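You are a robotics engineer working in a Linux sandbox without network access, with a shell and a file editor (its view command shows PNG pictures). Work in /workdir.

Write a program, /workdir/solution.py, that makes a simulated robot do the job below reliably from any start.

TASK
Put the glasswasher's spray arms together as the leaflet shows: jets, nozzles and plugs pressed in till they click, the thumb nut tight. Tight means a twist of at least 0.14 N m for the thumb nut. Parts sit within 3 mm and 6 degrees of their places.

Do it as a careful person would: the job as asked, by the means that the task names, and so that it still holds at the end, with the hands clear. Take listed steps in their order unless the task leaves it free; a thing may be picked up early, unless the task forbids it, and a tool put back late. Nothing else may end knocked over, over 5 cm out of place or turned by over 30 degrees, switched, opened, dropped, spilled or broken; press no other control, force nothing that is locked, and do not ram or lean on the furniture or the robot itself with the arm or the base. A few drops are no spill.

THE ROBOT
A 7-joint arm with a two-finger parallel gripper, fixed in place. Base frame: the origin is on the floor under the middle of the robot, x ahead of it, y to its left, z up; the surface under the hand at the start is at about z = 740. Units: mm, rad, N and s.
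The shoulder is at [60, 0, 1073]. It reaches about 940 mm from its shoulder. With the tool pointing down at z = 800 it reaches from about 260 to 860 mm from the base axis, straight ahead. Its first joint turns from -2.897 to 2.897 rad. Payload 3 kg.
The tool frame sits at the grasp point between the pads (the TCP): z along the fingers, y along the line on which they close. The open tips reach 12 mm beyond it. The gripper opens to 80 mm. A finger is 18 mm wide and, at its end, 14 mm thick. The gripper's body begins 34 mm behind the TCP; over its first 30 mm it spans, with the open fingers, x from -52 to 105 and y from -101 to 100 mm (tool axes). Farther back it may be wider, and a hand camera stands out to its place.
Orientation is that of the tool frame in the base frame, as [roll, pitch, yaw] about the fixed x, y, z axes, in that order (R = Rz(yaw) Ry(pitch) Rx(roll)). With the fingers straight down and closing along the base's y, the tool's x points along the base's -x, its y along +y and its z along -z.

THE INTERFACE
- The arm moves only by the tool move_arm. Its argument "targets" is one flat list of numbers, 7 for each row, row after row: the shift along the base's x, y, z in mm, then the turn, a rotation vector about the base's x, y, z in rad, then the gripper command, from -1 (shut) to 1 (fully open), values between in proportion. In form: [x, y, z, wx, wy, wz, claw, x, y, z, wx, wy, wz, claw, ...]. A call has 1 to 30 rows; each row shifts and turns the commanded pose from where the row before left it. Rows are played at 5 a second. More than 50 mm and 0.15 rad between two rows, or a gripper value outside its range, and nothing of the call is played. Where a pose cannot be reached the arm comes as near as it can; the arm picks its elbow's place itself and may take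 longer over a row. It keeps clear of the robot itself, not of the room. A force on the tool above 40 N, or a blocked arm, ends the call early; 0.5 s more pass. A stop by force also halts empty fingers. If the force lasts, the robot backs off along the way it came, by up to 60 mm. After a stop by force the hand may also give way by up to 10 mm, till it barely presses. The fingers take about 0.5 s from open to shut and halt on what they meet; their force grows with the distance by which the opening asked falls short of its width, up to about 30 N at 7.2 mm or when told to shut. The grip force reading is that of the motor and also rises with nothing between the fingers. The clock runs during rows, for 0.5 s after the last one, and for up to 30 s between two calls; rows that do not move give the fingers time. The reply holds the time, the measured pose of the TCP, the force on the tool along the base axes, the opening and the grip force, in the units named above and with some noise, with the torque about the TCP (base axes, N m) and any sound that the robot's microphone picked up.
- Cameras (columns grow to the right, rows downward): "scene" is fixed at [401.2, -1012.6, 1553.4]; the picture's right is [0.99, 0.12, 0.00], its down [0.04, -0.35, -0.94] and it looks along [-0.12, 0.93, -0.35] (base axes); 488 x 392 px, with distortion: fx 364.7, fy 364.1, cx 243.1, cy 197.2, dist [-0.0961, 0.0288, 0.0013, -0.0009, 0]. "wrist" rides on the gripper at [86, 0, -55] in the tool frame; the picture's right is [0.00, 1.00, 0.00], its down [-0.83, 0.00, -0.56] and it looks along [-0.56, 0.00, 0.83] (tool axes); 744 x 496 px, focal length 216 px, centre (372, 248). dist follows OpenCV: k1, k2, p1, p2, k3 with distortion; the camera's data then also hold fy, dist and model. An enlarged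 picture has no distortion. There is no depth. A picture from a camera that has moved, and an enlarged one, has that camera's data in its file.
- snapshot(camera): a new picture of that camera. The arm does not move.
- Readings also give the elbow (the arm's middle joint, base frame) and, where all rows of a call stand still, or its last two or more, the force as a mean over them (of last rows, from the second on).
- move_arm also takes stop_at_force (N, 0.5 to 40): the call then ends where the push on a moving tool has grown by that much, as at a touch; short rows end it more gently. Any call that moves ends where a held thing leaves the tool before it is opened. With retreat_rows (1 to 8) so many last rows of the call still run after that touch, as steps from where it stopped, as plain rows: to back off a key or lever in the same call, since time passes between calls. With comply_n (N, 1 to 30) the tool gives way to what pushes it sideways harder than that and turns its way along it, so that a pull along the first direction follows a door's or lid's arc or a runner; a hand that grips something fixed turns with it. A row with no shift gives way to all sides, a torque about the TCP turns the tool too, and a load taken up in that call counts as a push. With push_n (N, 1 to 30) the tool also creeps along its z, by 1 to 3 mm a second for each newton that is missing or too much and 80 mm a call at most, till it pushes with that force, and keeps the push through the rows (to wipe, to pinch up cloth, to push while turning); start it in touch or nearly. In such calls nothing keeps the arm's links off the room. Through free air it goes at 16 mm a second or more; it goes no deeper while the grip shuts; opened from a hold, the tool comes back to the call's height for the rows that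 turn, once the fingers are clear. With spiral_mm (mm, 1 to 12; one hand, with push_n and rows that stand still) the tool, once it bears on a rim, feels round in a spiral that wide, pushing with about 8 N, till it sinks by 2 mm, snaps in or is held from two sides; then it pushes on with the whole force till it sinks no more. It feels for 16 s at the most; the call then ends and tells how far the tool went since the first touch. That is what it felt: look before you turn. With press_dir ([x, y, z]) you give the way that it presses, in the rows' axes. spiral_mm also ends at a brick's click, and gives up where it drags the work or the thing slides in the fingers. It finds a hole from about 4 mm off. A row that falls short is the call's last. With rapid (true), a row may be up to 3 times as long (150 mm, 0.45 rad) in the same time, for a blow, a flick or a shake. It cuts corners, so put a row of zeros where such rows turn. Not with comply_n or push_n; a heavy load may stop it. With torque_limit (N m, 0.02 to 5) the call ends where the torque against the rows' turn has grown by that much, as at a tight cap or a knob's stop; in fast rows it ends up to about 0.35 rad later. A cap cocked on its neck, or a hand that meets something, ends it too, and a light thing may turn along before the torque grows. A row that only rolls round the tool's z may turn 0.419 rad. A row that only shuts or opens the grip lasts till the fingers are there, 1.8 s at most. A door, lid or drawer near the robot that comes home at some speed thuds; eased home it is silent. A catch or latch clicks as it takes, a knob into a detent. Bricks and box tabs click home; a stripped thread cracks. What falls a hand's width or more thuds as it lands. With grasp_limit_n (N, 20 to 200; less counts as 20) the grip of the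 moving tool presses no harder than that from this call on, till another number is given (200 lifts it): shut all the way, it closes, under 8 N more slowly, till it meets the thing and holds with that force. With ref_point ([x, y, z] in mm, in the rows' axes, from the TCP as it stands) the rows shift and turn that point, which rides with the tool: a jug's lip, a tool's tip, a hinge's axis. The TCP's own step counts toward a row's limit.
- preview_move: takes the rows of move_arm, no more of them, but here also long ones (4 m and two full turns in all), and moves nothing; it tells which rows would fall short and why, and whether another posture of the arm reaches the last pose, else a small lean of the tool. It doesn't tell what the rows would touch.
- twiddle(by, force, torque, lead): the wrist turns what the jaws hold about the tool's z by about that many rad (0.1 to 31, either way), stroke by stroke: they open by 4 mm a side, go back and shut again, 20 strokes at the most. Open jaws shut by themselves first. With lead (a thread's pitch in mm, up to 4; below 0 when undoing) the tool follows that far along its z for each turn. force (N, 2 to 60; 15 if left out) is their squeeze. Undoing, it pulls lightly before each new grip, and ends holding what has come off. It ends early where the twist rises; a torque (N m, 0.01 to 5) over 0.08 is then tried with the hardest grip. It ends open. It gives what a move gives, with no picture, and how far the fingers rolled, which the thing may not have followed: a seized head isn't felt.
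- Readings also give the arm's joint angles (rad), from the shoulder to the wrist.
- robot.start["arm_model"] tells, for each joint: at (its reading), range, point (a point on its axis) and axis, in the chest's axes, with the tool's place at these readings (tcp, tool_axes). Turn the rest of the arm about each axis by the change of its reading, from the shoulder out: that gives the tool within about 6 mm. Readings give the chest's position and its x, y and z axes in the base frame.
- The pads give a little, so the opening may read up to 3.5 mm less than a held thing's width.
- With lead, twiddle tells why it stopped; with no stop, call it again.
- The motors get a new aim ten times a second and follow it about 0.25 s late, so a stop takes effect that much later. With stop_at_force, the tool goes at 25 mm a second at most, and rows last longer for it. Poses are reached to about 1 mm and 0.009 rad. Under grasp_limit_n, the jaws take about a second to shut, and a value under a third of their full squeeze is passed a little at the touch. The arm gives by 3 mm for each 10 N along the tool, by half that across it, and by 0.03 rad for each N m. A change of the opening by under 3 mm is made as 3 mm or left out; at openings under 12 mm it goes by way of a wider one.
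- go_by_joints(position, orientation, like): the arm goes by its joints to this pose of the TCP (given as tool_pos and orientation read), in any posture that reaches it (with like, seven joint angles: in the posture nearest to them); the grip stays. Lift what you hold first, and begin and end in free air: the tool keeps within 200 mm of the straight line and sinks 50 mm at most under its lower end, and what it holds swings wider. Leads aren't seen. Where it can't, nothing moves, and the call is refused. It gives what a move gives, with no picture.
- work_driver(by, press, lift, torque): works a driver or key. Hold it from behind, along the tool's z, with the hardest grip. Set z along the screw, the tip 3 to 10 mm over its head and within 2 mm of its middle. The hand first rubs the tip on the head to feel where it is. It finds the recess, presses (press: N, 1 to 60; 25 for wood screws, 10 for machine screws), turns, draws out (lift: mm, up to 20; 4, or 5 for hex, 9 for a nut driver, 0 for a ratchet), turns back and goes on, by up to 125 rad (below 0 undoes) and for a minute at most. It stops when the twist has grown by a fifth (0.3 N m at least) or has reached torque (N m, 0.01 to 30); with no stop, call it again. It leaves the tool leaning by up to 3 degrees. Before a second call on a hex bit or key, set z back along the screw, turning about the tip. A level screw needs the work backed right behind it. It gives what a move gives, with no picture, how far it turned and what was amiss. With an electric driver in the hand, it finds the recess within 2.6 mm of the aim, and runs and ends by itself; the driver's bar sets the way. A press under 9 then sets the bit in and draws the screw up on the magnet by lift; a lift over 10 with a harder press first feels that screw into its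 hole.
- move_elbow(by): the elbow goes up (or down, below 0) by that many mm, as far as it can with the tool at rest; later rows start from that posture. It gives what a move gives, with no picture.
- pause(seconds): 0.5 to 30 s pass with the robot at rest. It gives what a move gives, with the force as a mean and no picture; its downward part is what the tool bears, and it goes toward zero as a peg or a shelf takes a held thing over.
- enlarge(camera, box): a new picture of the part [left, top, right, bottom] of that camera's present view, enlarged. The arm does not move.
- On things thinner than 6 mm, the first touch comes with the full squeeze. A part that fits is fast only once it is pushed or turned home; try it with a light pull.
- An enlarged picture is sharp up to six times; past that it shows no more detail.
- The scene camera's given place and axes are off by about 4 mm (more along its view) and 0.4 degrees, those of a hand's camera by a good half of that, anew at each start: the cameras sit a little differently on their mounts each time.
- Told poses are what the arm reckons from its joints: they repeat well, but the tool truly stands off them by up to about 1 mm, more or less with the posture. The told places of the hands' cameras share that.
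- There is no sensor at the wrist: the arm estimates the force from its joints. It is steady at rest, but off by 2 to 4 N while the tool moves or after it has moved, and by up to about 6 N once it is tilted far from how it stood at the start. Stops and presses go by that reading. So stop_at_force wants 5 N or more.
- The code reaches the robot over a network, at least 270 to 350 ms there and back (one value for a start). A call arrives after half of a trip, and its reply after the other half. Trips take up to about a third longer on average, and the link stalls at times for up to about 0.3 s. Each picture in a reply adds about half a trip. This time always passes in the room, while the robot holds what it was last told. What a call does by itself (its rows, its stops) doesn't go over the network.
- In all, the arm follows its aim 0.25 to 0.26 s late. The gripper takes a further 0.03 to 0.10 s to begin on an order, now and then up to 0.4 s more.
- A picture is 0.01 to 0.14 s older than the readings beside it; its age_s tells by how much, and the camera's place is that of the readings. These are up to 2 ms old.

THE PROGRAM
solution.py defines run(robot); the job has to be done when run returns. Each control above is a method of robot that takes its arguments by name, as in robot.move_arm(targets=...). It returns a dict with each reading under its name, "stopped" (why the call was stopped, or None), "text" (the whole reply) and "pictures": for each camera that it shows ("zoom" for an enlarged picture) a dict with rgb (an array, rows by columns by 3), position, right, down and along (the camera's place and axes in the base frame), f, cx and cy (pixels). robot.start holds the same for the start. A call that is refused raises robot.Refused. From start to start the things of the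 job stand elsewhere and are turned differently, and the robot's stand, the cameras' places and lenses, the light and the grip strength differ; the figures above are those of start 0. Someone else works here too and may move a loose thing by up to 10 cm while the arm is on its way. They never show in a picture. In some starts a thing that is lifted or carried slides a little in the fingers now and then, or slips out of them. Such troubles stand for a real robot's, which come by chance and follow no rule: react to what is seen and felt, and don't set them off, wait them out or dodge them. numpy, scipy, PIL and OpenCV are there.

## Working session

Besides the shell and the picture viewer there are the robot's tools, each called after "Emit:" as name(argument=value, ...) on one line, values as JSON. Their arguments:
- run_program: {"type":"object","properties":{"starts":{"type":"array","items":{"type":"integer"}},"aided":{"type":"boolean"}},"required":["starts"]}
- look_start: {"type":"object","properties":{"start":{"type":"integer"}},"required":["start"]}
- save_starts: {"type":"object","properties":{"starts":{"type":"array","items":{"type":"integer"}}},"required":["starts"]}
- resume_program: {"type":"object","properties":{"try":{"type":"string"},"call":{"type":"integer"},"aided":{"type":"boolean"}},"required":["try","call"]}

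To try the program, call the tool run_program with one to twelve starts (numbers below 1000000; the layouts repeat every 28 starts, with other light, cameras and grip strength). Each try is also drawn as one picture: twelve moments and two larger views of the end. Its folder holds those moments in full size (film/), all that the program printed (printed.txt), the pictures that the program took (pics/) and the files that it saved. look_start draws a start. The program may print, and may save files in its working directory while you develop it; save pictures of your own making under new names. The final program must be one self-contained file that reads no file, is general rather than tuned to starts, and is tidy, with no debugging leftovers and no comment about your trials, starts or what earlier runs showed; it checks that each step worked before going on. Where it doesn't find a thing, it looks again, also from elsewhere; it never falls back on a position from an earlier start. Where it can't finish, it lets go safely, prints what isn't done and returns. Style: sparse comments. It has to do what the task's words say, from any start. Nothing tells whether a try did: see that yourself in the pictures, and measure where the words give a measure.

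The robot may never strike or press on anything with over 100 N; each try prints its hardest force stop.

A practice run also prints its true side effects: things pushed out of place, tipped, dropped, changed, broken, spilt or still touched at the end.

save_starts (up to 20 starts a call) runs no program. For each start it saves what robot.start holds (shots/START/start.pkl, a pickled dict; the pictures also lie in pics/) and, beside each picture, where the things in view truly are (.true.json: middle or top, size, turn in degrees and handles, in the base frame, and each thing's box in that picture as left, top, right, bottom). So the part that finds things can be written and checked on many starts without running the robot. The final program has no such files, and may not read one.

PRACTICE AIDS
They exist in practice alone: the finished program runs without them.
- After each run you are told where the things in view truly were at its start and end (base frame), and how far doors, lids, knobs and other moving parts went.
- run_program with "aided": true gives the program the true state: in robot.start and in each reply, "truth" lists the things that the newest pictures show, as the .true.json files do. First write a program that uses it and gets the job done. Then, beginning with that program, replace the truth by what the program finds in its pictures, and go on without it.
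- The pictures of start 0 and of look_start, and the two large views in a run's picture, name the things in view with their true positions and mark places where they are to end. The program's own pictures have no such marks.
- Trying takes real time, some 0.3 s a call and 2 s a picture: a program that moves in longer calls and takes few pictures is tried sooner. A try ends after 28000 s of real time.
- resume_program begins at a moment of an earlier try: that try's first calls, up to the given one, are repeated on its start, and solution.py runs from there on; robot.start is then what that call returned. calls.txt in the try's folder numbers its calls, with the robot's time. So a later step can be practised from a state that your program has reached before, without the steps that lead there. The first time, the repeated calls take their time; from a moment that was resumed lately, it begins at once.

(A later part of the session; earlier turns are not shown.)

Emit:
run_program(starts=[29,30,33,36])

```text
start 29: the program ran to its end; ended at 298 s after 147 calls; force stops 0; side effects: none; picture: runs/022_start29/film.png
truly, at the start (base frame, mm): spray arm hub middle [297.0, 482.0, 806.0], turned -65.0 degrees; wash arm middle [241.0, 652.0, 772.0], turned -139.0 degrees; rinse arm middle [160.0, 745.0, 753.0], turned 44.0 degrees; bearing bush middle [600.0, 359.0, 750.0], turned -48.0 degrees; arm spacer middle [668.0, 285.0, 754.0], turned -48.0 degrees; thrust washer middle [744.0, 268.0, 749.0], turned -177.0 degrees; wash jet middle [669.0, 458.0, 756.0], turned -18.0 degrees; wash jet middle [502.0, 221.0, 761.0], turned -48.0 degrees; wash jet middle [654.0, 372.0, 756.0], turned 132.0 degrees; wash jet middle [580.0, 109.0, 754.0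], turned -64.0 degrees; wash jet middle [659.0, 347.0, 754.0], turned 146.0 degrees; wash jet middle [581.0, 415.0, 756.0], turned 122.0 degrees; end plug middle [714.0, 174.0, 752.0], turned 106.0 degrees; end plug middle [519.0, 355.0, 756.0], turned -151.0 degrees; rinse nozzle middle [486.0, 190.0, 752.0], turned 54.0 degrees; rinse nozzle middle [550.0, 127.0, 752.0], turned 42.0 degrees
truly, at the end (base frame, mm): spray arm hub middle [297.0, 482.0, 806.0], turned -65.0 degrees; wash arm middle [297.0, 481.0, 816.0], turned 132.0 degrees; rinse arm middle [160.0, 745.0, 753.0], turned 44.0 degrees; arm spacer middle [667.0, 285.0, 754.0], turned -48.0 degrees; thrust washer middle [744.0, 268.0, 749.0], turned -177.0 degrees; wash jet middle [669.0, 458.0, 756.0], turned -18.0 degrees; wash jet middle [502.0, 221.0, 761.0], turned -48.0 degrees; wash jet middle [654.0, 372.0, 756.0], turned 132.0 degrees; wash jet middle [580.0, 109.0, 755.0], turned -64.0 degrees; wash jet middle [330.0, 450.0, 820.0], turned -28.0 degrees; wash jet middle [581.0, 415.0, 756.0], turned 122.0 degrees; end plug middle [714.0, 174.0, 752.0], turned 106.0 degrees; end plug middle [519.0, 355.0, 756.0], turned -151.0 degrees; rinse nozzle middle [486.0, 190.0, 753.0], turned 54.0 degrees; rinse nozzle middle [550.0, 126.0, 752.0], turned 42.0 degrees; rinse nozzle middle [569.0, 215.0, 762.0], turned -48.0 degrees
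Not done: pose out of reach; not fitted: 1 x rinse arm, 1 x arm spacer, 1 x thrust washer, 1 x thumb nut, 6 x wash jet, 2 x end plug, 4 x rinse nozzle

start 30: the program ran to its end; ended at 1537 s after 775 calls; force stops 0; side effects: none; picture: runs/022_start30/film.png
truly, at the start (base frame, mm): spray arm hub middle [-3.0, 690.0, 806.0], turned 30.0 degrees; wash arm middle [-266.0, 591.0, 772.0], turned 99.0 degrees; rinse arm middle [-375.0, 557.0, 753.0], turned -85.0 degrees; bearing bush middle [185.0, 662.0, 750.0], turned -119.0 degrees; arm spacer middle [321.0, 637.0, 754.0], turned -140.0 degrees; thrust washer middle [159.0, 733.0, 749.0], turned -10.0 degrees; wash jet middle [175.0, 574.0, 761.0], turned 157.0 degrees; wash jet middle [215.0, 479.0, 761.0], turned -6.0 degrees; wash jet middle [382.0, 665.0, 763.0], turned -118.0 degrees; wash jet middle [356.0, 510.0, 756.0], turned 72.0 degrees; wash jet middle [137.0, 602.0, 756.0], turned 25.0 degrees; wash jet middle [254.0, 763.0, 756.0], turned 2.0 degrees; end plug middle [323.0, 559.0, 761.0], turned -6.0 degrees; rinse nozzle middle [209.0, 444.0, 754.0], turned 26.0 degrees; rinse nozzle middle [247.0, 444.0, 752.0], turned 103.0 degrees; rinse nozzle middle [269.0, 519.0, 762.0], turned -6.0 degrees
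truly, at the end (base frame, mm): spray arm hub middle [-3.0, 691.0, 806.0], turned 29.0 degrees; wash arm middle [-2.0, 690.0, 816.0], turned 46.0 degrees; rinse arm middle [-2.0, 690.0, 837.0], turned -44.0 degrees; bearing bush middle [-3.0, 690.0, 782.0], turned -105.0 degrees; arm spacer middle [-2.0, 690.0, 818.0], turned 98.0 degrees; thrust washer middle [-3.0, 691.0, 851.0], turned -99.0 degrees; wash jet middle [-30.0, 661.0, 812.0], turned -58.0 degrees; wash jet middle [71.0, 767.0, 812.0], turned -7.0 degrees; wash jet middle [-53.0, 637.0, 812.0], turned -82.0 degrees; wash jet middle [-76.0, 614.0, 812.0], turned 171.0 degrees; wash jet middle [48.0, 743.0, 812.0], turned -1.0 degrees; wash jet middle [25.0, 719.0, 812.0], turned -156.0 degrees; end plug middle [-99.0, 590.0, 811.0], turned -121.0 degrees; end plug middle [94.0, 791.0, 811.0], turned 17.0 degrees; rinse nozzle middle [88.0, 604.0, 851.0], turned -113.0 degrees; rinse nozzle middle [-49.0, 735.0, 850.0], turned 137.0 degrees
Not done: a rinse nozzle did not click; a rinse nozzle did not click; a rinse nozzle did not click

start 33: the program ran to its end; ended at 2059 s after 893 calls; force stops 0; side effects: none; picture: runs/022_start33/film.png
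truly, at the start (base frame, mm): spray arm hub middle [499.0, 552.0, 806.0], turned -17.0 degrees; wash arm middle [259.0, 758.0, 772.0], turned 40.0 degrees; rinse arm middle [195.0, 835.0, 753.0], turned 40.0 degrees; bearing bush middle [674.0, 451.0, 750.0], turned 129.0 degrees; arm spacer middle [746.0, 350.0, 754.0], turned -45.0 degrees; thrust washer middle [750.0, 469.0, 749.0], turned -81.0 degrees; wash jet middle [607.0, 417.0, 756.0], turned 177.0 degrees; wash jet middle [578.0, 236.0, 756.0], turned -152.0 degrees; wash jet middle [811.0, 407.0, 756.0], turned -30.0 degrees; wash jet middle [676.0, 178.0, 756.0], turned -121.0 degrees; wash jet middle [674.0, 363.0, 756.0], turned 125.0 degrees; wash jet middle [527.0, 392.0, 752.0], turned -151.0 degrees; end plug middle [725.0, 412.0, 756.0], turned 133.0 degrees; end plug middle [781.0, 311.0, 756.0], turned -169.0 degrees; rinse nozzle middle [556.0, 262.0, 759.0], turned 34.0 degrees; rinse nozzle middle [650.0, 276.0, 762.0], turned -45.0 degrees
truly, at the end (base frame, mm): spray arm hub middle [499.0, 552.0, 806.0], turned -17.0 degrees; wash arm middle [498.0, 552.0, 816.0], turned 53.0 degrees; rinse arm middle [498.0, 553.0, 837.0], turned 143.0 degrees; bearing bush middle [498.0, 552.0, 782.0], turned 118.0 degrees; arm spacer middle [498.0, 553.0, 818.0], turned 21.0 degrees; thrust washer middle [750.0, 469.0, 749.0], turned -82.0 degrees; wash jet middle [454.0, 494.0, 812.0], turned 119.0 degrees; wash jet middle [561.0, 637.0, 812.0], turned 165.0 degrees; wash jet middle [474.0, 520.0, 812.0], turned -14.0 degrees; wash jet middle [542.0, 611.0, 812.0], turned -80.0 degrees; wash jet middle [522.0, 584.0, 812.0], turned 140.0 degrees; wash jet middle [435.0, 467.0, 812.0], turned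 141.0 degrees; end plug middle [415.0, 441.0, 811.0], turned -116.0 degrees; rinse nozzle middle [550.0, 514.0, 850.0], turned -18.0 degrees; rinse nozzle middle [446.0, 592.0, 850.0], turned -115.0 degrees; rinse nozzle middle [598.0, 478.0, 851.0], turned -35.0 degrees
Not done: a rinse nozzle did not click; there is no way to take the rinse nozzle; not fitted: 1 x thrust washer, 1 x thumb nut, 1 x rinse nozzle

start 36: the program ran to its end; ended at 1471 s after 719 calls; force stops 0; side effects: none; picture: runs/022_start36/film.png
truly, at the start (base frame, mm): spray arm hub middle [-14.0, 626.0, 806.0], turned -126.0 degrees; wash arm middle [-222.0, 620.0, 772.0], turned 89.0 degrees; rinse arm middle [-322.0, 621.0, 753.0], turned 89.0 degrees; bearing bush middle [189.0, 556.0, 746.0], turned 142.0 degrees; arm spacer middle [435.0, 779.0, 754.0], turned 104.0 degrees; thrust washer middle [445.0, 644.0, 749.0], turned 45.0 degrees; wash jet middle [392.0, 650.0, 756.0], turned 158.0 degrees; wash jet middle [315.0, 510.0, 761.0], turned 0.0 degrees; wash jet middle [485.0, 565.0, 752.0], turned -25.0 degrees; wash jet middle [315.0, 555.0, 761.0], turned 0.0 degrees; wash jet middle [242.0, 796.0, 756.0], turned 125.0 degrees; wash jet middle [438.0, 696.0, 756.0], turned 71.0 degrees; end plug middle [196.0, 620.0, 752.0], turned -136.0 degrees; end plug middle [271.0, 698.0, 756.0], turned 46.0 degrees; rinse nozzle middle [350.0, 476.0, 756.0], turned 94.0 degrees; rinse nozzle middle [432.0, 480.0, 752.0], turned 79.0 degrees
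truly, at the end (base frame, mm): spray arm hub middle [-15.0, 627.0, 806.0], turned -127.0 degrees; wash arm middle [-14.0, 628.0, 816.0], turned 38.0 degrees; rinse arm middle [-14.0, 628.0, 837.0], turned 128.0 degrees; bearing bush middle [-14.0, 627.0, 782.0], turned 71.0 degrees; arm spacer middle [-15.0, 628.0, 818.0], turned -37.0 degrees; thrust washer middle [-15.0, 627.0, 851.0], turned 131.0 degrees; wash jet middle [43.0, 673.0, 812.0], turned 172.0 degrees; wash jet middle [-98.0, 562.0, 812.0], turned 17.0 degrees; wash jet middle [-72.0, 582.0, 812.0], turned 14.0 degrees; wash jet middle [69.0, 693.0, 812.0], turned 13.0 degrees; wash jet middle [17.0, 652.0, 812.0], turned -54.0 degrees; wash jet middle [-46.0, 603.0, 812.0], turned 79.0 degrees; end plug middle [95.0, 714.0, 811.0], turned -73.0 degrees; end plug middle [-124.0, 542.0, 811.0], turned 28.0 degrees; rinse nozzle middle [-55.0, 679.0, 850.0], turned -165.0 degrees; rinse nozzle middle [26.0, 577.0, 851.0], turned -155.0 degrees
Not done: a rinse nozzle did not click; a rinse nozzle did not click; a rinse nozzle did not click
```

```bash
cd /workdir; ls; ls runs | tail -20; wc -l src/*.py; cat dev/lg.sh; cat dev/build.sh
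```

```text
dev
g.py
mont.py
pics
runs
shots
solution.py
src
st.py
start0
tl.py
018_start4
019_start1
019_start20
020_start20
021_start28
021_start29
021_start30
021_start31
021_start32
021_start33
021_start34
021_start35
021_start36
021_start37
021_start38
021_start39
022_start29
022_start30
022_start33
022_start36
   67 src/10_head.py
   79 src/20_kin.py
  103 src/30_view.py
  151 src/40_shape.py
   86 src/45_parts.py
   93 src/50_fit.py
  108 src/55_shade.py
  160 src/60_hand.py
  197 src/70_find.py
  146 src/75_plan.py
  203 src/80_bench.py
  150 src/85_choose.py
  320 src/90_job.py
 1863 total
#!/bin/bash
# usage: lg.sh dir [from to] : brief log
f=/workdir/runs/$1/log.txt
if [ -n "$2" ]; then awk -v a=$2 -v b=$3 '{n=substr($1,2)+0} /^\[[0-9]+\]/ && n>=a && n<=b' $f; else grep -E "RETRY|scan:|False|END|Error|find_stand|seat None|REFUSED|screw_down|thud|left the|File" $f; fi | sed 's/  */ /g; s/\[ /[/g; s/follow_//; s/stopped in row [0-9]*: the force on the tool changed[^|]*/TOUCH/; s/wash //g; s/rinse nozzle/nozzle/g; s/end plug/plug/g; s/===== //'"; s/'//g" | cut -c1-${W:-210}
#!/bin/bash
cd /workdir; cat src/*.py dev/trace.py "$@" > solution.py; python3 -c "import ast;ast.parse(open('solution.py').read())"
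```

```bash
cd /workdir; cat src/90_job.py
```

```text
NUT_PITCH, NUT_TORQUE = 1.25, 0.22
ORDER = (BUSH, WASH_ARM, JET, PLUG, SPACER, RINSE_ARM, NOZZLE, WASHER, NUT)


class Job:
    """The handling of the parts, one after another."""

    def __init__(self, robot):
        self.hand = Hand(robot)
        self.bench = Bench(self.hand)
        self.chooser = Chooser(self.bench)
        self.plan, self.doubts = None, []

    def next_plan(self, shape, free):
        bench = self.bench
        if not bench.all_of(shape):
            bench.search(shape)
        if not bench.all_of(shape):
            raise Retry(f"no {shape.name} was found")
        plan = self.chooser.choose(shape, free)
        if not plan:
            bench.rescan(bench.all_of(shape)[0], 70)
            raise Retry(f"there is no way to take the {shape.name}")
        return plan

    def close_up(self, thing, reach):
        return self.hand.look(thing.world(skin([[0, 0, 8, reach, reach, 16, 0]], 2 * reach)))

    def take_pose(self, height):
        plan = self.plan
        return plan.part.world(plan.take_at) + height * UP, plan.part.R @ plan.take_turn

    def take(self):
        hand, bench, part, grip = self.hand, self.bench, self.plan.part, self.plan.grip
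        reach = 150 if part.shape in ARMS else 42
        hand.travel(bench.things(), *self.take_pose(HOVER), self.plan.take_q)
        bench.missed_at, views = part.pos, [self.close_up(part, reach)]
        bench.follow_rack(views, part.pos, 25)
        if part.shape.profile:
            shown = part.views + views
            rival = fit_any_way(part.shape, head_middle(part), shown, nearby(bench.things(part), part.pos))
            if rival.support > 0.85 and rival.axis @ part.axis < np.cos(0.2):
                part.pos, part.R, part.views = rival.pos, rival.R, shown
                raise Retry("the part lies otherwise")
        hand.aim_claw(grip.width + 6)
        for height in (24, 0):
            if not bench.follow_loose(part, views):
                hand.line(*self.take_pose(HOVER), 20.0)
                bench.rescan(part, 130)
                raise Retry("the part is not where it was")
            if not hand.feel_to(*self.take_pose(height), step=4.0 if height else 2.5, near=2.5):
                raise Retry("the fingers met something")
            if height:
                views.append(self.close_up(part, reach))
        hand.grip(0)
        if not -4.5 - 3 * (not grip.true) < hand.width - grip.width < 2.5:
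            raise Retry("the grip missed")
        bench.loose.remove(part)
        hand.load = self.plan.held.copy()
        hand.line(hand.pos + 14 * UP, step=4.0)
        hand.check_load()
        hand.rise(HOVER - 14)
        hand.check_load()

    def follow_load(self, view):
        """Measures how the thing sits between the pads."""
        hand, best = self.hand, None
        shape, others = hand.load.shape, nearby(self.bench.things(), hand.pos, 120)
        give = np.array([2.5, 1.0, 2.5, 0.005, 0.08, 0.005])
        window = shape.profile and Window(shape, head_middle(hand.carried()), [view], others, 0.6)
        for slide in (0, 5, 10):
            trial = hand.carried()
            trial.pos = trial.pos - slide * UP
            if window:
                window.fit(trial, 8, give, hand.R)
            else:
                fit(trial, [view], (4, 2.5, 1.5, 1, 0.8), give, axes=hand.R)
            best = trial if best is None or trial.support > best.support + 0.02 else best
            if best.support > (0.9 if window else 0.65):
                break
        if best.support > (0.7 if window else 0.4):
            hand.load = Thing(shape, (best.pos - hand.pos) @ hand.R, hand.R.T @ best.R)
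            hand.load.support = best.support

    def pose_over(self, target, height):
        """The tool pose that has the held thing straight above its target."""
        load, R = self.hand.load, target.R @ self.plan.held.R.T
        R = turn_onto(R @ load.axis, target.axis) @ R
        if load.shape in ARMS:
            R = rot_z(wrap(target.yaw - bearing(R @ load.R[:, 0]))) @ R
        return target.pos + height * UP - R @ load.pos, R

    def let_go(self):
        hand = self.hand
        hand.grip(max(self.plan.grip.width, hand.width + 1) + 6)
        hand.load = None
        hand.line(hand.pos + 20 * UP, step=7.0)
        hand.rise(35)

    def set_down(self, target, lift, posture):
        """Stands or lays the held thing on the ground or in a hole of the rack, and looks how it came to rest."""
        hand, bench = self.hand, self.bench
        hand.travel(bench.things(), *self.pose_over(target, HOVER), posture)
        hand.feel_to(*self.pose_over(target, 22))
        hand.check_load()
        if self.plan.grip.true:
            view, on_rack = hand.look(np.vstack([hand.carried().corners(10), target.corners(35)])), bench.rack.local(target.pos)
            self.follow_load(view)
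            view.hide([hand.carried()], 1.0)
            bench.follow_rack([view], target.pos, 1)
            target.pos = bench.rack.world(on_rack)
        hand.feel_to(*self.pose_over(target, 11))
        hand.feel_to(*self.pose_over(target, lift - 0.5), step=1.5, force=6.0)
        hand.check_load()
        self.let_go()
        bench.missed_at = target.pos
        bench.rescan(target, 70)

    def put_back(self):
        self.set_down(self.plan.part.copy(), 1.0, self.plan.take_q)

    def height_over(self, seat):
        return self.bench.stand.local(self.hand.carried().pos)[2] - seat.pos[2]

    def bring(self):
        """Lines the held thing up over its seat and lowers it as far as it goes freely."""
        hand, bench, plan, seat = self.hand, self.bench, self.plan, self.plan.seat
        shape, spin = seat.shape, bench.stand.R.T @ plan.target.R
        entry = STEM if shape.profile else SPINDLE_TIP - seat.pos[2]
        reach = 48 if shape.profile else 150 if shape in ARMS else 75

        def pose(height):
            return self.pose_over(Thing(shape, bench.stand.world(seat.pos), bench.stand.R @ spin), height)

        def look(views):
            hand.check_load()
            around = bench.stand.world(seat.pos + skin([[0, 0, 0, reach, reach, 10, 0]], 2 * reach))
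            view = hand.look(np.vstack([around, hand.carried().corners(6)]))
            self.follow_load(view)
            if not bench.follow_stand(views + [view], [hand.carried()]):
                hand.rise(40)
                bench.find_stand()
                raise Retry("the hub was moved")
            view.hide([hand.carried()], 1.0)
            return view

        p, R = pose(entry + 40)
        hand.travel(bench.things(), p + (40 * R[:, 1] if shape in ARMS else 0), R, plan.put_q)
        first = look([])
        hand.line(*pose(entry + 25), step=12.0)
        for _ in range(4):
            hand.feel_to(*pose(entry + 5))
            look([first])
            p, R = pose(entry + 5)
            if norm(p - hand.pos) > 3 or norm(rotvec(R @ hand.R.T)) > 0.06:
                continue
            hand.line(*pose(entry + 2.5), step=2.0)
            if shape is NUT:
                hand.feel_to(*pose(entry - 4), step=1.0, force=6.0)
                return
            if hand.feel_to(*pose(entry - 7), step=1.5, near=3.0, tries=1):
                hand.feel_to(*pose(plan.lift), step=1.5 if shape.profile else 3.0, force=9.0 if shape.profile else 12.0)
            hand.check_load()
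            if self.height_over(seat) < max(plan.lift + 2.5, 5.0):
                return
            hand.line(hand.pos + (entry + 5 - self.height_over(seat)) * UP, step=5.0)
        hand.rise(40)
        raise Retry(f"the {shape.name} does not go into its place")

    def seated(self, seat, allowance):
        """Whether a fresh picture shows the part in its seat."""
        bench, shape = self.bench, seat.shape
        view = self.close_up(bench.placed(seat), 150 if shape in ARMS else 50)
        bench.follow_stand([view], [bench.placed(seat)])
        part = bench.placed(seat)
        others = nearby(bench.things(), part.pos, 170)
        if shape.profile:
            trial = Window(shape, head_middle(part), [view], others, 0.7).fit(part.copy(), 8, level(0.4, 3, 0.02, 0.02))
        else:
            trial = fit(part.copy(), [view], (4, 3, 2, 1.5, 1), level(1, 3, 0.1 if shape in ARMS else 1e-5), others)
        return trial.support > (0.7 if shape.profile else 0.4) and norm(trial.pos - part.pos) < allowance

    def confirm(self, seat, allowance):
        """Makes sure that a part is in its seat, from other sides if need be."""
        bench, part = self.bench, self.bench.placed(seat)
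        if self.seated(seat, allowance):
            return True
        obstacles = [Thing(Shape().block(160 if seat.shape in ARMS else 25, 0, 0, 100), part.pos)]
        return any(bench.go_to_see(part.pos, turn, 0.5, 330 if seat.shape in ARMS else 230, obstacles)
                   and self.seated(seat, allowance) for turn in (0.0, 1.5, -1.5))

    def press_home(self, seat):
        """Pushes a part into its hole with the shut fingertips till it clicks."""
        hand, bench, planner = self.hand, self.bench, self.chooser.planner
        things, top, options = bench.things(), seat.pos + (seat.shape.high + 1) * UP, []
        for tilt in (0, 0.15, -0.15, 0.3, -0.3, 0.5):
            turn = tool_frame(0.0, tilt)
            place = turn @ [8.0 * np.sign(tilt), 0, -12]
            costs, postures = planner.rate(things, bench.stand.world(top), SPINS, turn, place[None], 0.0, 0.0)
            costs = costs[0] + 3 * abs(tilt) + 0.3 * (tilt != 0) + 0.1 * np.abs(postures - hand.q).max(1)
            options += [(cost, spin @ place, spin @ turn, q) for cost, spin, q in zip(costs, SPINS, postures)]
        cost, place, R, q = min(options, key=lambda option: option[0])
        if not np.isfinite(cost):
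            return
        hand.aim_claw(0)
        hover = (things + [bench.placed(seat)], bench.stand.world(top) + place + 30 * UP, R, q)
        hand.travel(*hover)
        if not self.confirm(seat, 5.0):
            raise Retry(f"the {seat.shape.name} is not in its hole")
        if norm(hand.pos - hover[1]) > 10:
            hand.travel(*hover)
        goal, clicks = bench.stand.world(top) + place, hand.clicks
        planner.failed.append((goal, R))
        hand.feel_to(goal + 4 * UP, R)
        # Leaning the push toward the spindle keeps the hub from tipping.
        rest, push = hand.force[2], -0.1 * unit(at_height(goal - bench.stand.pos, 0)) * (norm(seat.pos[:2]) > 100) - UP
        hand.line(goal, R, step=1.5)
        while hand.clicks == clicks and not hand.stopped and hand.force[2] - rest < 30 and hand.pos[2] > goal[2] - 8:
            hand.play(np.tile(push, (2, 1)))
        hand.rise(45)

    def screw_down(self):
        hand = self.hand
        for _ in range(5):
            hand.read(hand.robot.twiddle(by=25, torque=NUT_TORQUE, lead=NUT_PITCH))
            if "torque asked" in hand.text:
                break
        else:
            self.doubts.append("the thumb nut did not come tight")
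        hand.aim_claw(hand.width)

    def mount(self):
        hand, bench, seat = self.hand, self.bench, self.plan.seat
        shape, clicks = seat.shape, hand.clicks
        self.bring()
        if shape is WASH_ARM:
            bench.stand.R = rot_z(hand.carried().yaw)
        bench.missed_at = bench.stand.world(seat.pos)
        if shape is NUT:
            self.screw_down()
        self.let_go()
        if shape.profile:
            for _ in range(3):
                if hand.clicks == clicks:
                    self.press_home(seat)
            if hand.clicks == clicks:
                self.doubts.append(f"a {shape.name} did not click")
        elif not self.confirm(seat, 3.0):
            bench.search(shape)
            if bench.all_of(shape):
                raise Retry(f"the {shape.name} fell off")
            self.doubts.append(f"the {shape.name} was not seen in its place")
        bench.add_mounted(seat)
        bench.wanted[shape] -= 1

    def recover(self):
        """Gets the hand clear after a failed attempt; what it holds firmly stays in it."""
        hand, bench = self.hand, self.bench
        if hand.load and hand.holds():
            return
        if hand.load:
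            bench.missed_at = hand.lost_at
        elif hand.holds():
            hand.grip(hand.width + 8)
        hand.load = None
        if hand.pos[2] < 880:
            hand.line(hand.pos + 20 * UP, step=7.0)
            hand.rise(45)
        if self.plan and bench.missing(self.plan.part.shape) > 0:
            bench.search(self.plan.part.shape)

    def fit_all(self, shape):
        hand, free, troubles, carried_troubles = self.hand, seats(shape), 0, 0
        while free:
            try:
                if not hand.load:
                    self.plan, carried_troubles = None, 0
                    self.plan = self.next_plan(shape, free)
                    self.take()
                if carried_troubles > 1:
                    self.put_back()
                elif self.plan.seat:
                    self.mount()
                    free.remove(self.plan.seat)
                    troubles = -1
                else:
                    self.set_down(self.plan.target, self.plan.lift, self.plan.put_q)
                reason = f"the {shape.name} cannot be brought to its place"
            except Retry as trouble:
                reason, carried_troubles = str(trouble), carried_troubles + 1
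                if self.plan:
                    self.chooser.planner.shun(self.plan)
                self.recover()
            troubles += 1
            if troubles > 12:
                raise GiveUp(reason)

    def stand_back(self):
        """Lets go of whatever is held and takes the hand clear."""
        hand = self.hand
        if hand.load:
            try:
                self.put_back()
            except Retry:
                hand.feel_to(at_height(hand.pos, TABLE_Z + 14))
                self.let_go()
        hand.rise(np.clip(1020 - hand.pos[2], 0, 150))


def run(robot):
    job = Job(robot)
    try:
        job.bench.survey()
        for shape in ORDER:
            job.fit_all(shape)
    except GiveUp as reason:
        left = ", ".join(f"{count} x {shape.name}" for shape, count in job.bench.wanted.items() if count)
        job.doubts.append(f"{reason}; not fitted: {left}")
    job.stand_back()
    print("Not done: " + "; ".join(job.doubts) if job.doubts else "The spray arms are assembled.")
```

```bash
cd /workdir; cat src/10_head.py src/60_hand.py
```

```text
"""Assembles the glasswasher's spray arms with the wrist camera and the gripper."""
import itertools
from types import SimpleNamespace

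import cv2
import numpy as np
from scipy import ndimage
from scipy.spatial.transform import Rotation

UP = np.array([0.0, 0.0, 1.0])
CAMERA_AT = np.array([86.0, 0.0, -55.0])
CAMERA_AXES = np.array([[0.0, -0.829, -0.559], [1.0, 0.0, 0.0], [0.0, -0.559, 0.829]])


def unit(v):
    v = np.asarray(v, float)
    return v / (np.linalg.norm(v, axis=-1, keepdims=True) + 1e-12)


def norm(v):
    return np.linalg.norm(v, axis=-1)


def rot(v):
    return Rotation.from_rotvec(v).as_matrix()


def rotvec(m):
    return Rotation.from_matrix(m).as_rotvec()


def rot_z(a):
    return rot(np.multiply.outer(a, UP))


def heading(a):
    return np.stack([np.cos(a), np.sin(a), 0 * np.asarray(a, float)], -1)


def bearing(v):
    v = np.asarray(v)
    return np.arctan2(v[..., 1], v[..., 0])


def wrap(a, period=2 * np.pi):
    return (a + period / 2) % period - period / 2


def at_height(p, z):
    return np.array([p[0], p[1], z], float)


def frame_about(axis):
    side = unit(np.cross(axis, UP if abs(axis[2]) < 0.9 else [1.0, 0.0, 0.0]))
    return np.column_stack([side, np.cross(axis, side), axis])


def turn_onto(a, b):
    """The least rotation that takes the direction a to b."""
    return rot(unit(np.cross(a, b)) * np.arccos(np.clip(a @ b, -1, 1)))


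def tool_frame(yaw, tilt=0.0):
    """Fingers down with the camera facing yaw; a positive tilt raises the camera."""
    return rot_z(yaw) @ rot(np.multiply.outer(tilt, [0.0, 1.0, 0.0])) @ np.diag([-1.0, 1.0, -1.0])


class GiveUp(Exception):
    """A step that cannot be finished."""


class Retry(Exception):
    """An attempt that failed and may be made afresh."""


def slack(things, probes, p, R, cap):
    """Free room round points that ride with the tool, at each pose."""
    return distance_to(things, p[:, None] + probes @ R.transpose(0, 2, 1), cap).min(1)


def arm_slack(things, arm, q):
    p, R, joints, _ = arm.forward(q)
    wrist, elbow = joints[:, 5], joints[:, 3]
    balls = [p - depth * R[:, :, 2] for depth in (135, 180, 225)] + [wrist + k * (elbow - wrist) for k in (0, 0.25, 0.5)]
    return (distance_to(things, np.stack(balls, 1), 120.0) - [52, 54, 62, 75, 72, 72]).min(1)


class Hand:
    """The robot's moves and pictures, in poses of the base frame."""

    def __init__(self, robot):
        self.robot, self.arm, self.lens = robot, Kinematics(robot.start), Lens()
        self.claw, self.load, self.clicks, self.lost_at = 1.0, None, 0, None
        self.read(robot.start)

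    def read(self, reply):
        self.pos = np.array(reply["tool_pos"], float)
        self.R = Rotation.from_euler("xyz", reply["orientation"]).as_matrix()
        self.q, self.force = np.array(reply["joint angles"], float), np.array(reply["force"], float)
        self.width, self.stopped, self.text = reply["width"], reply["stopped"], reply["text"]
        self.clicks += "heard:" in self.text and "snap" in self.text.split("heard:")[1]
        if self.load and self.holds():
            self.lost_at = self.pos

    def play(self, shifts, turns=None, **options):
        turns = np.zeros((len(shifts), 3)) if turns is None else turns
        rows = np.column_stack([shifts, turns, np.full(len(shifts), self.claw)])
        self.read(self.robot.move_arm(targets=rows.ravel().tolist(), **options))

    def line(self, goal, R=None, step=45.0, **options):
        shift, turn = goal - self.pos, np.zeros(3) if R is None else rotvec(R @ self.R.T)
        count = int(np.clip(np.ceil(max(norm(shift) / step, norm(turn) / 0.14)), 1, 30))
        self.play(np.tile(shift / count, (count, 1)), np.tile(turn / count, (count, 1)), **options)

    def feel_to(self, goal, R=None, step=5.0, force=9.0, near=1.5, tries=2):
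        """A slow move that ends at a touch which is felt on every try; tells whether it got there."""
        for _ in range(tries):
            self.line(goal, R, step, stop_at_force=force)
            if norm(goal - self.pos) < near:
                return True
        return False

    def rise(self, height):
        self.line(self.pos + height * UP, step=20.0)

    def aim_claw(self, opening):
        self.claw = float(np.clip(opening / 40 - 1, -1, 1))

    def grip(self, opening):
        self.aim_claw(opening)
        self.play(np.zeros((1, 3)))

    def holds(self):
        return self.claw == -1 and self.width > 8

    def check_load(self):
        if not self.holds():
            raise Retry("the part slipped out")

    def carried(self):
        return self.load.moved(self.pos, self.R)

    def body(self):
        return Thing(fingers(self.width), self.pos, self.R)

    def room(self, things, q):
        """The least free room of arm, hand and load at each posture."""
        p, R = self.arm.forward(q)[:2]
        tips = skin(fingers(max(self.width, 40 * self.claw + 40)).blocks, 9.0)
        rooms = [slack(things, probes, p, R, 30.0) for probes in (tips, HAND_SKIN)]
        if self.load:
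            rooms.append(slack(things, self.load.world(skin(self.load.shape.blocks, 9.0)), p, R, 30.0))
        return np.min([*rooms, arm_slack(things, self.arm, q), self.arm.own_room(q) + 30], 0)

    def swing(self, q):
        """Goes by the joints to a posture, in legs short enough to keep near the straight line."""
        start = self.q
        for legs in range(1, 6):
            marks = np.linspace(start, q[0], 8 * legs + 1)
            path = self.arm.forward(marks)[0]
            chords = np.linspace(path[:-1:8], path[8::8], 8, endpoint=False, axis=1).reshape(-1, 3)
            floor = np.repeat(np.minimum(path[:-1:8, 2], path[8::8, 2]), 8)
            if norm(chords - path[:-1]).max() < 150 and (floor - path[:-1, 2]).max() < 35:
                break
        for mark in marks[8::8]:
            p, R = (x[0] for x in self.arm.forward(mark)[:2])
            try:
                self.read(self.robot.go_by_joints(position=p.tolist(), like=mark.tolist(),
                                                  orientation=Rotation.from_matrix(R).as_euler("xyz").tolist()))
            except self.robot.Refused:
                self.trace(mark)
            if self.stopped or norm(p - self.pos) > 8:
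                raise Retry("stopped on the way")

    def trace(self, q):
        """Goes to a posture by rows that follow the path of the joints."""
        count = int(np.abs(q - self.q).max() / 0.035) + 2
        p, R = self.arm.forward(np.linspace(self.q, q, count + 1))[:2]
        shifts, turns = np.diff(p, axis=0), rotvec(R[1:] @ R[:-1].transpose(0, 2, 1))
        for first in range(0, count, 30):
            self.play(shifts[first:first + 30], turns[first:first + 30])
            if self.stopped:
                return

    def travel(self, things, p, R, like=None):
        """Goes to a pose in free air, over whatever lies between."""
        goal, reached = self.arm.postures(p[None], R[None]) if like is None else self.arm.solve(p[None], R[None], like)
        if not reached[0]:
            raise Retry("pose out of reach")
        ends, frames, seeds = np.array([self.pos, p]), np.array([self.R, R]), np.array([self.q, goal[0]])
        for height in (0, *np.arange(ends[:, 2].min() + 20, 1260, 25)):
            tops = np.column_stack([ends[:, :2], np.maximum(ends[:, 2], height)])
            q, reached = self.arm.solve(tops, frames, seeds, 10)
            marks = int(np.abs(q[1] - q[0]).max() / 0.06 + norm(p - self.pos) / 20) + 3
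            if reached.all() and self.room(things, np.linspace(*q, marks)).min() > 16:
                break
        else:
            raise Retry("no free way")
        if tops[0, 2] > self.pos[2]:
            self.rise(tops[0, 2] - self.pos[2])
        self.swing(q[1:])
        if tops[1, 2] > p[2] + 60:
            self.line(p + 50 * UP, R, 12.0)
        if tops[1, 2] > p[2] and not self.feel_to(p, R, force=12.0, near=5.0):
            raise Retry("stopped on the way down")

    def look(self, points=None):
        """A picture of the whole view, or enlarged round the points."""
        if points is None:
            picture = self.robot.snapshot(camera="wrist")["pictures"]["wrist"]
        else:
            local = ((points - self.pos) @ self.R - CAMERA_AT) @ CAMERA_AXES
            uv = np.clip([372, 248] + 216 * local[:, :2] / np.maximum(local[:, 2:], 10), 0, [744, 430])
            half = np.clip(np.max(np.ptp(uv, axis=0) / [3, 2]) + 3, 41.5, 248) * np.array([1.5, 1])
            middle = np.clip((uv.min(0) + uv.max(0)) / 2, half, [744, 496] - half)
            picture = self.robot.enlarge(camera="wrist", box=np.r_[middle - half, middle + half].tolist())["pictures"]["zoom"]
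        view = View(picture, self.lens)
        view.hide([self.body(), Thing(HAND_FRONT, self.pos, self.R)], 1.2)
        return view


def sight_pose(target, yaw, slant, distance):
    """The tool pose from which the camera sees the target, slant rad off the vertical toward yaw."""
    R = tool_frame(yaw, 0.3 - slant)
    return target - distance * (heading(yaw) * np.sin(slant) - UP * np.cos(slant)) - R @ CAMERA_AT, R
```

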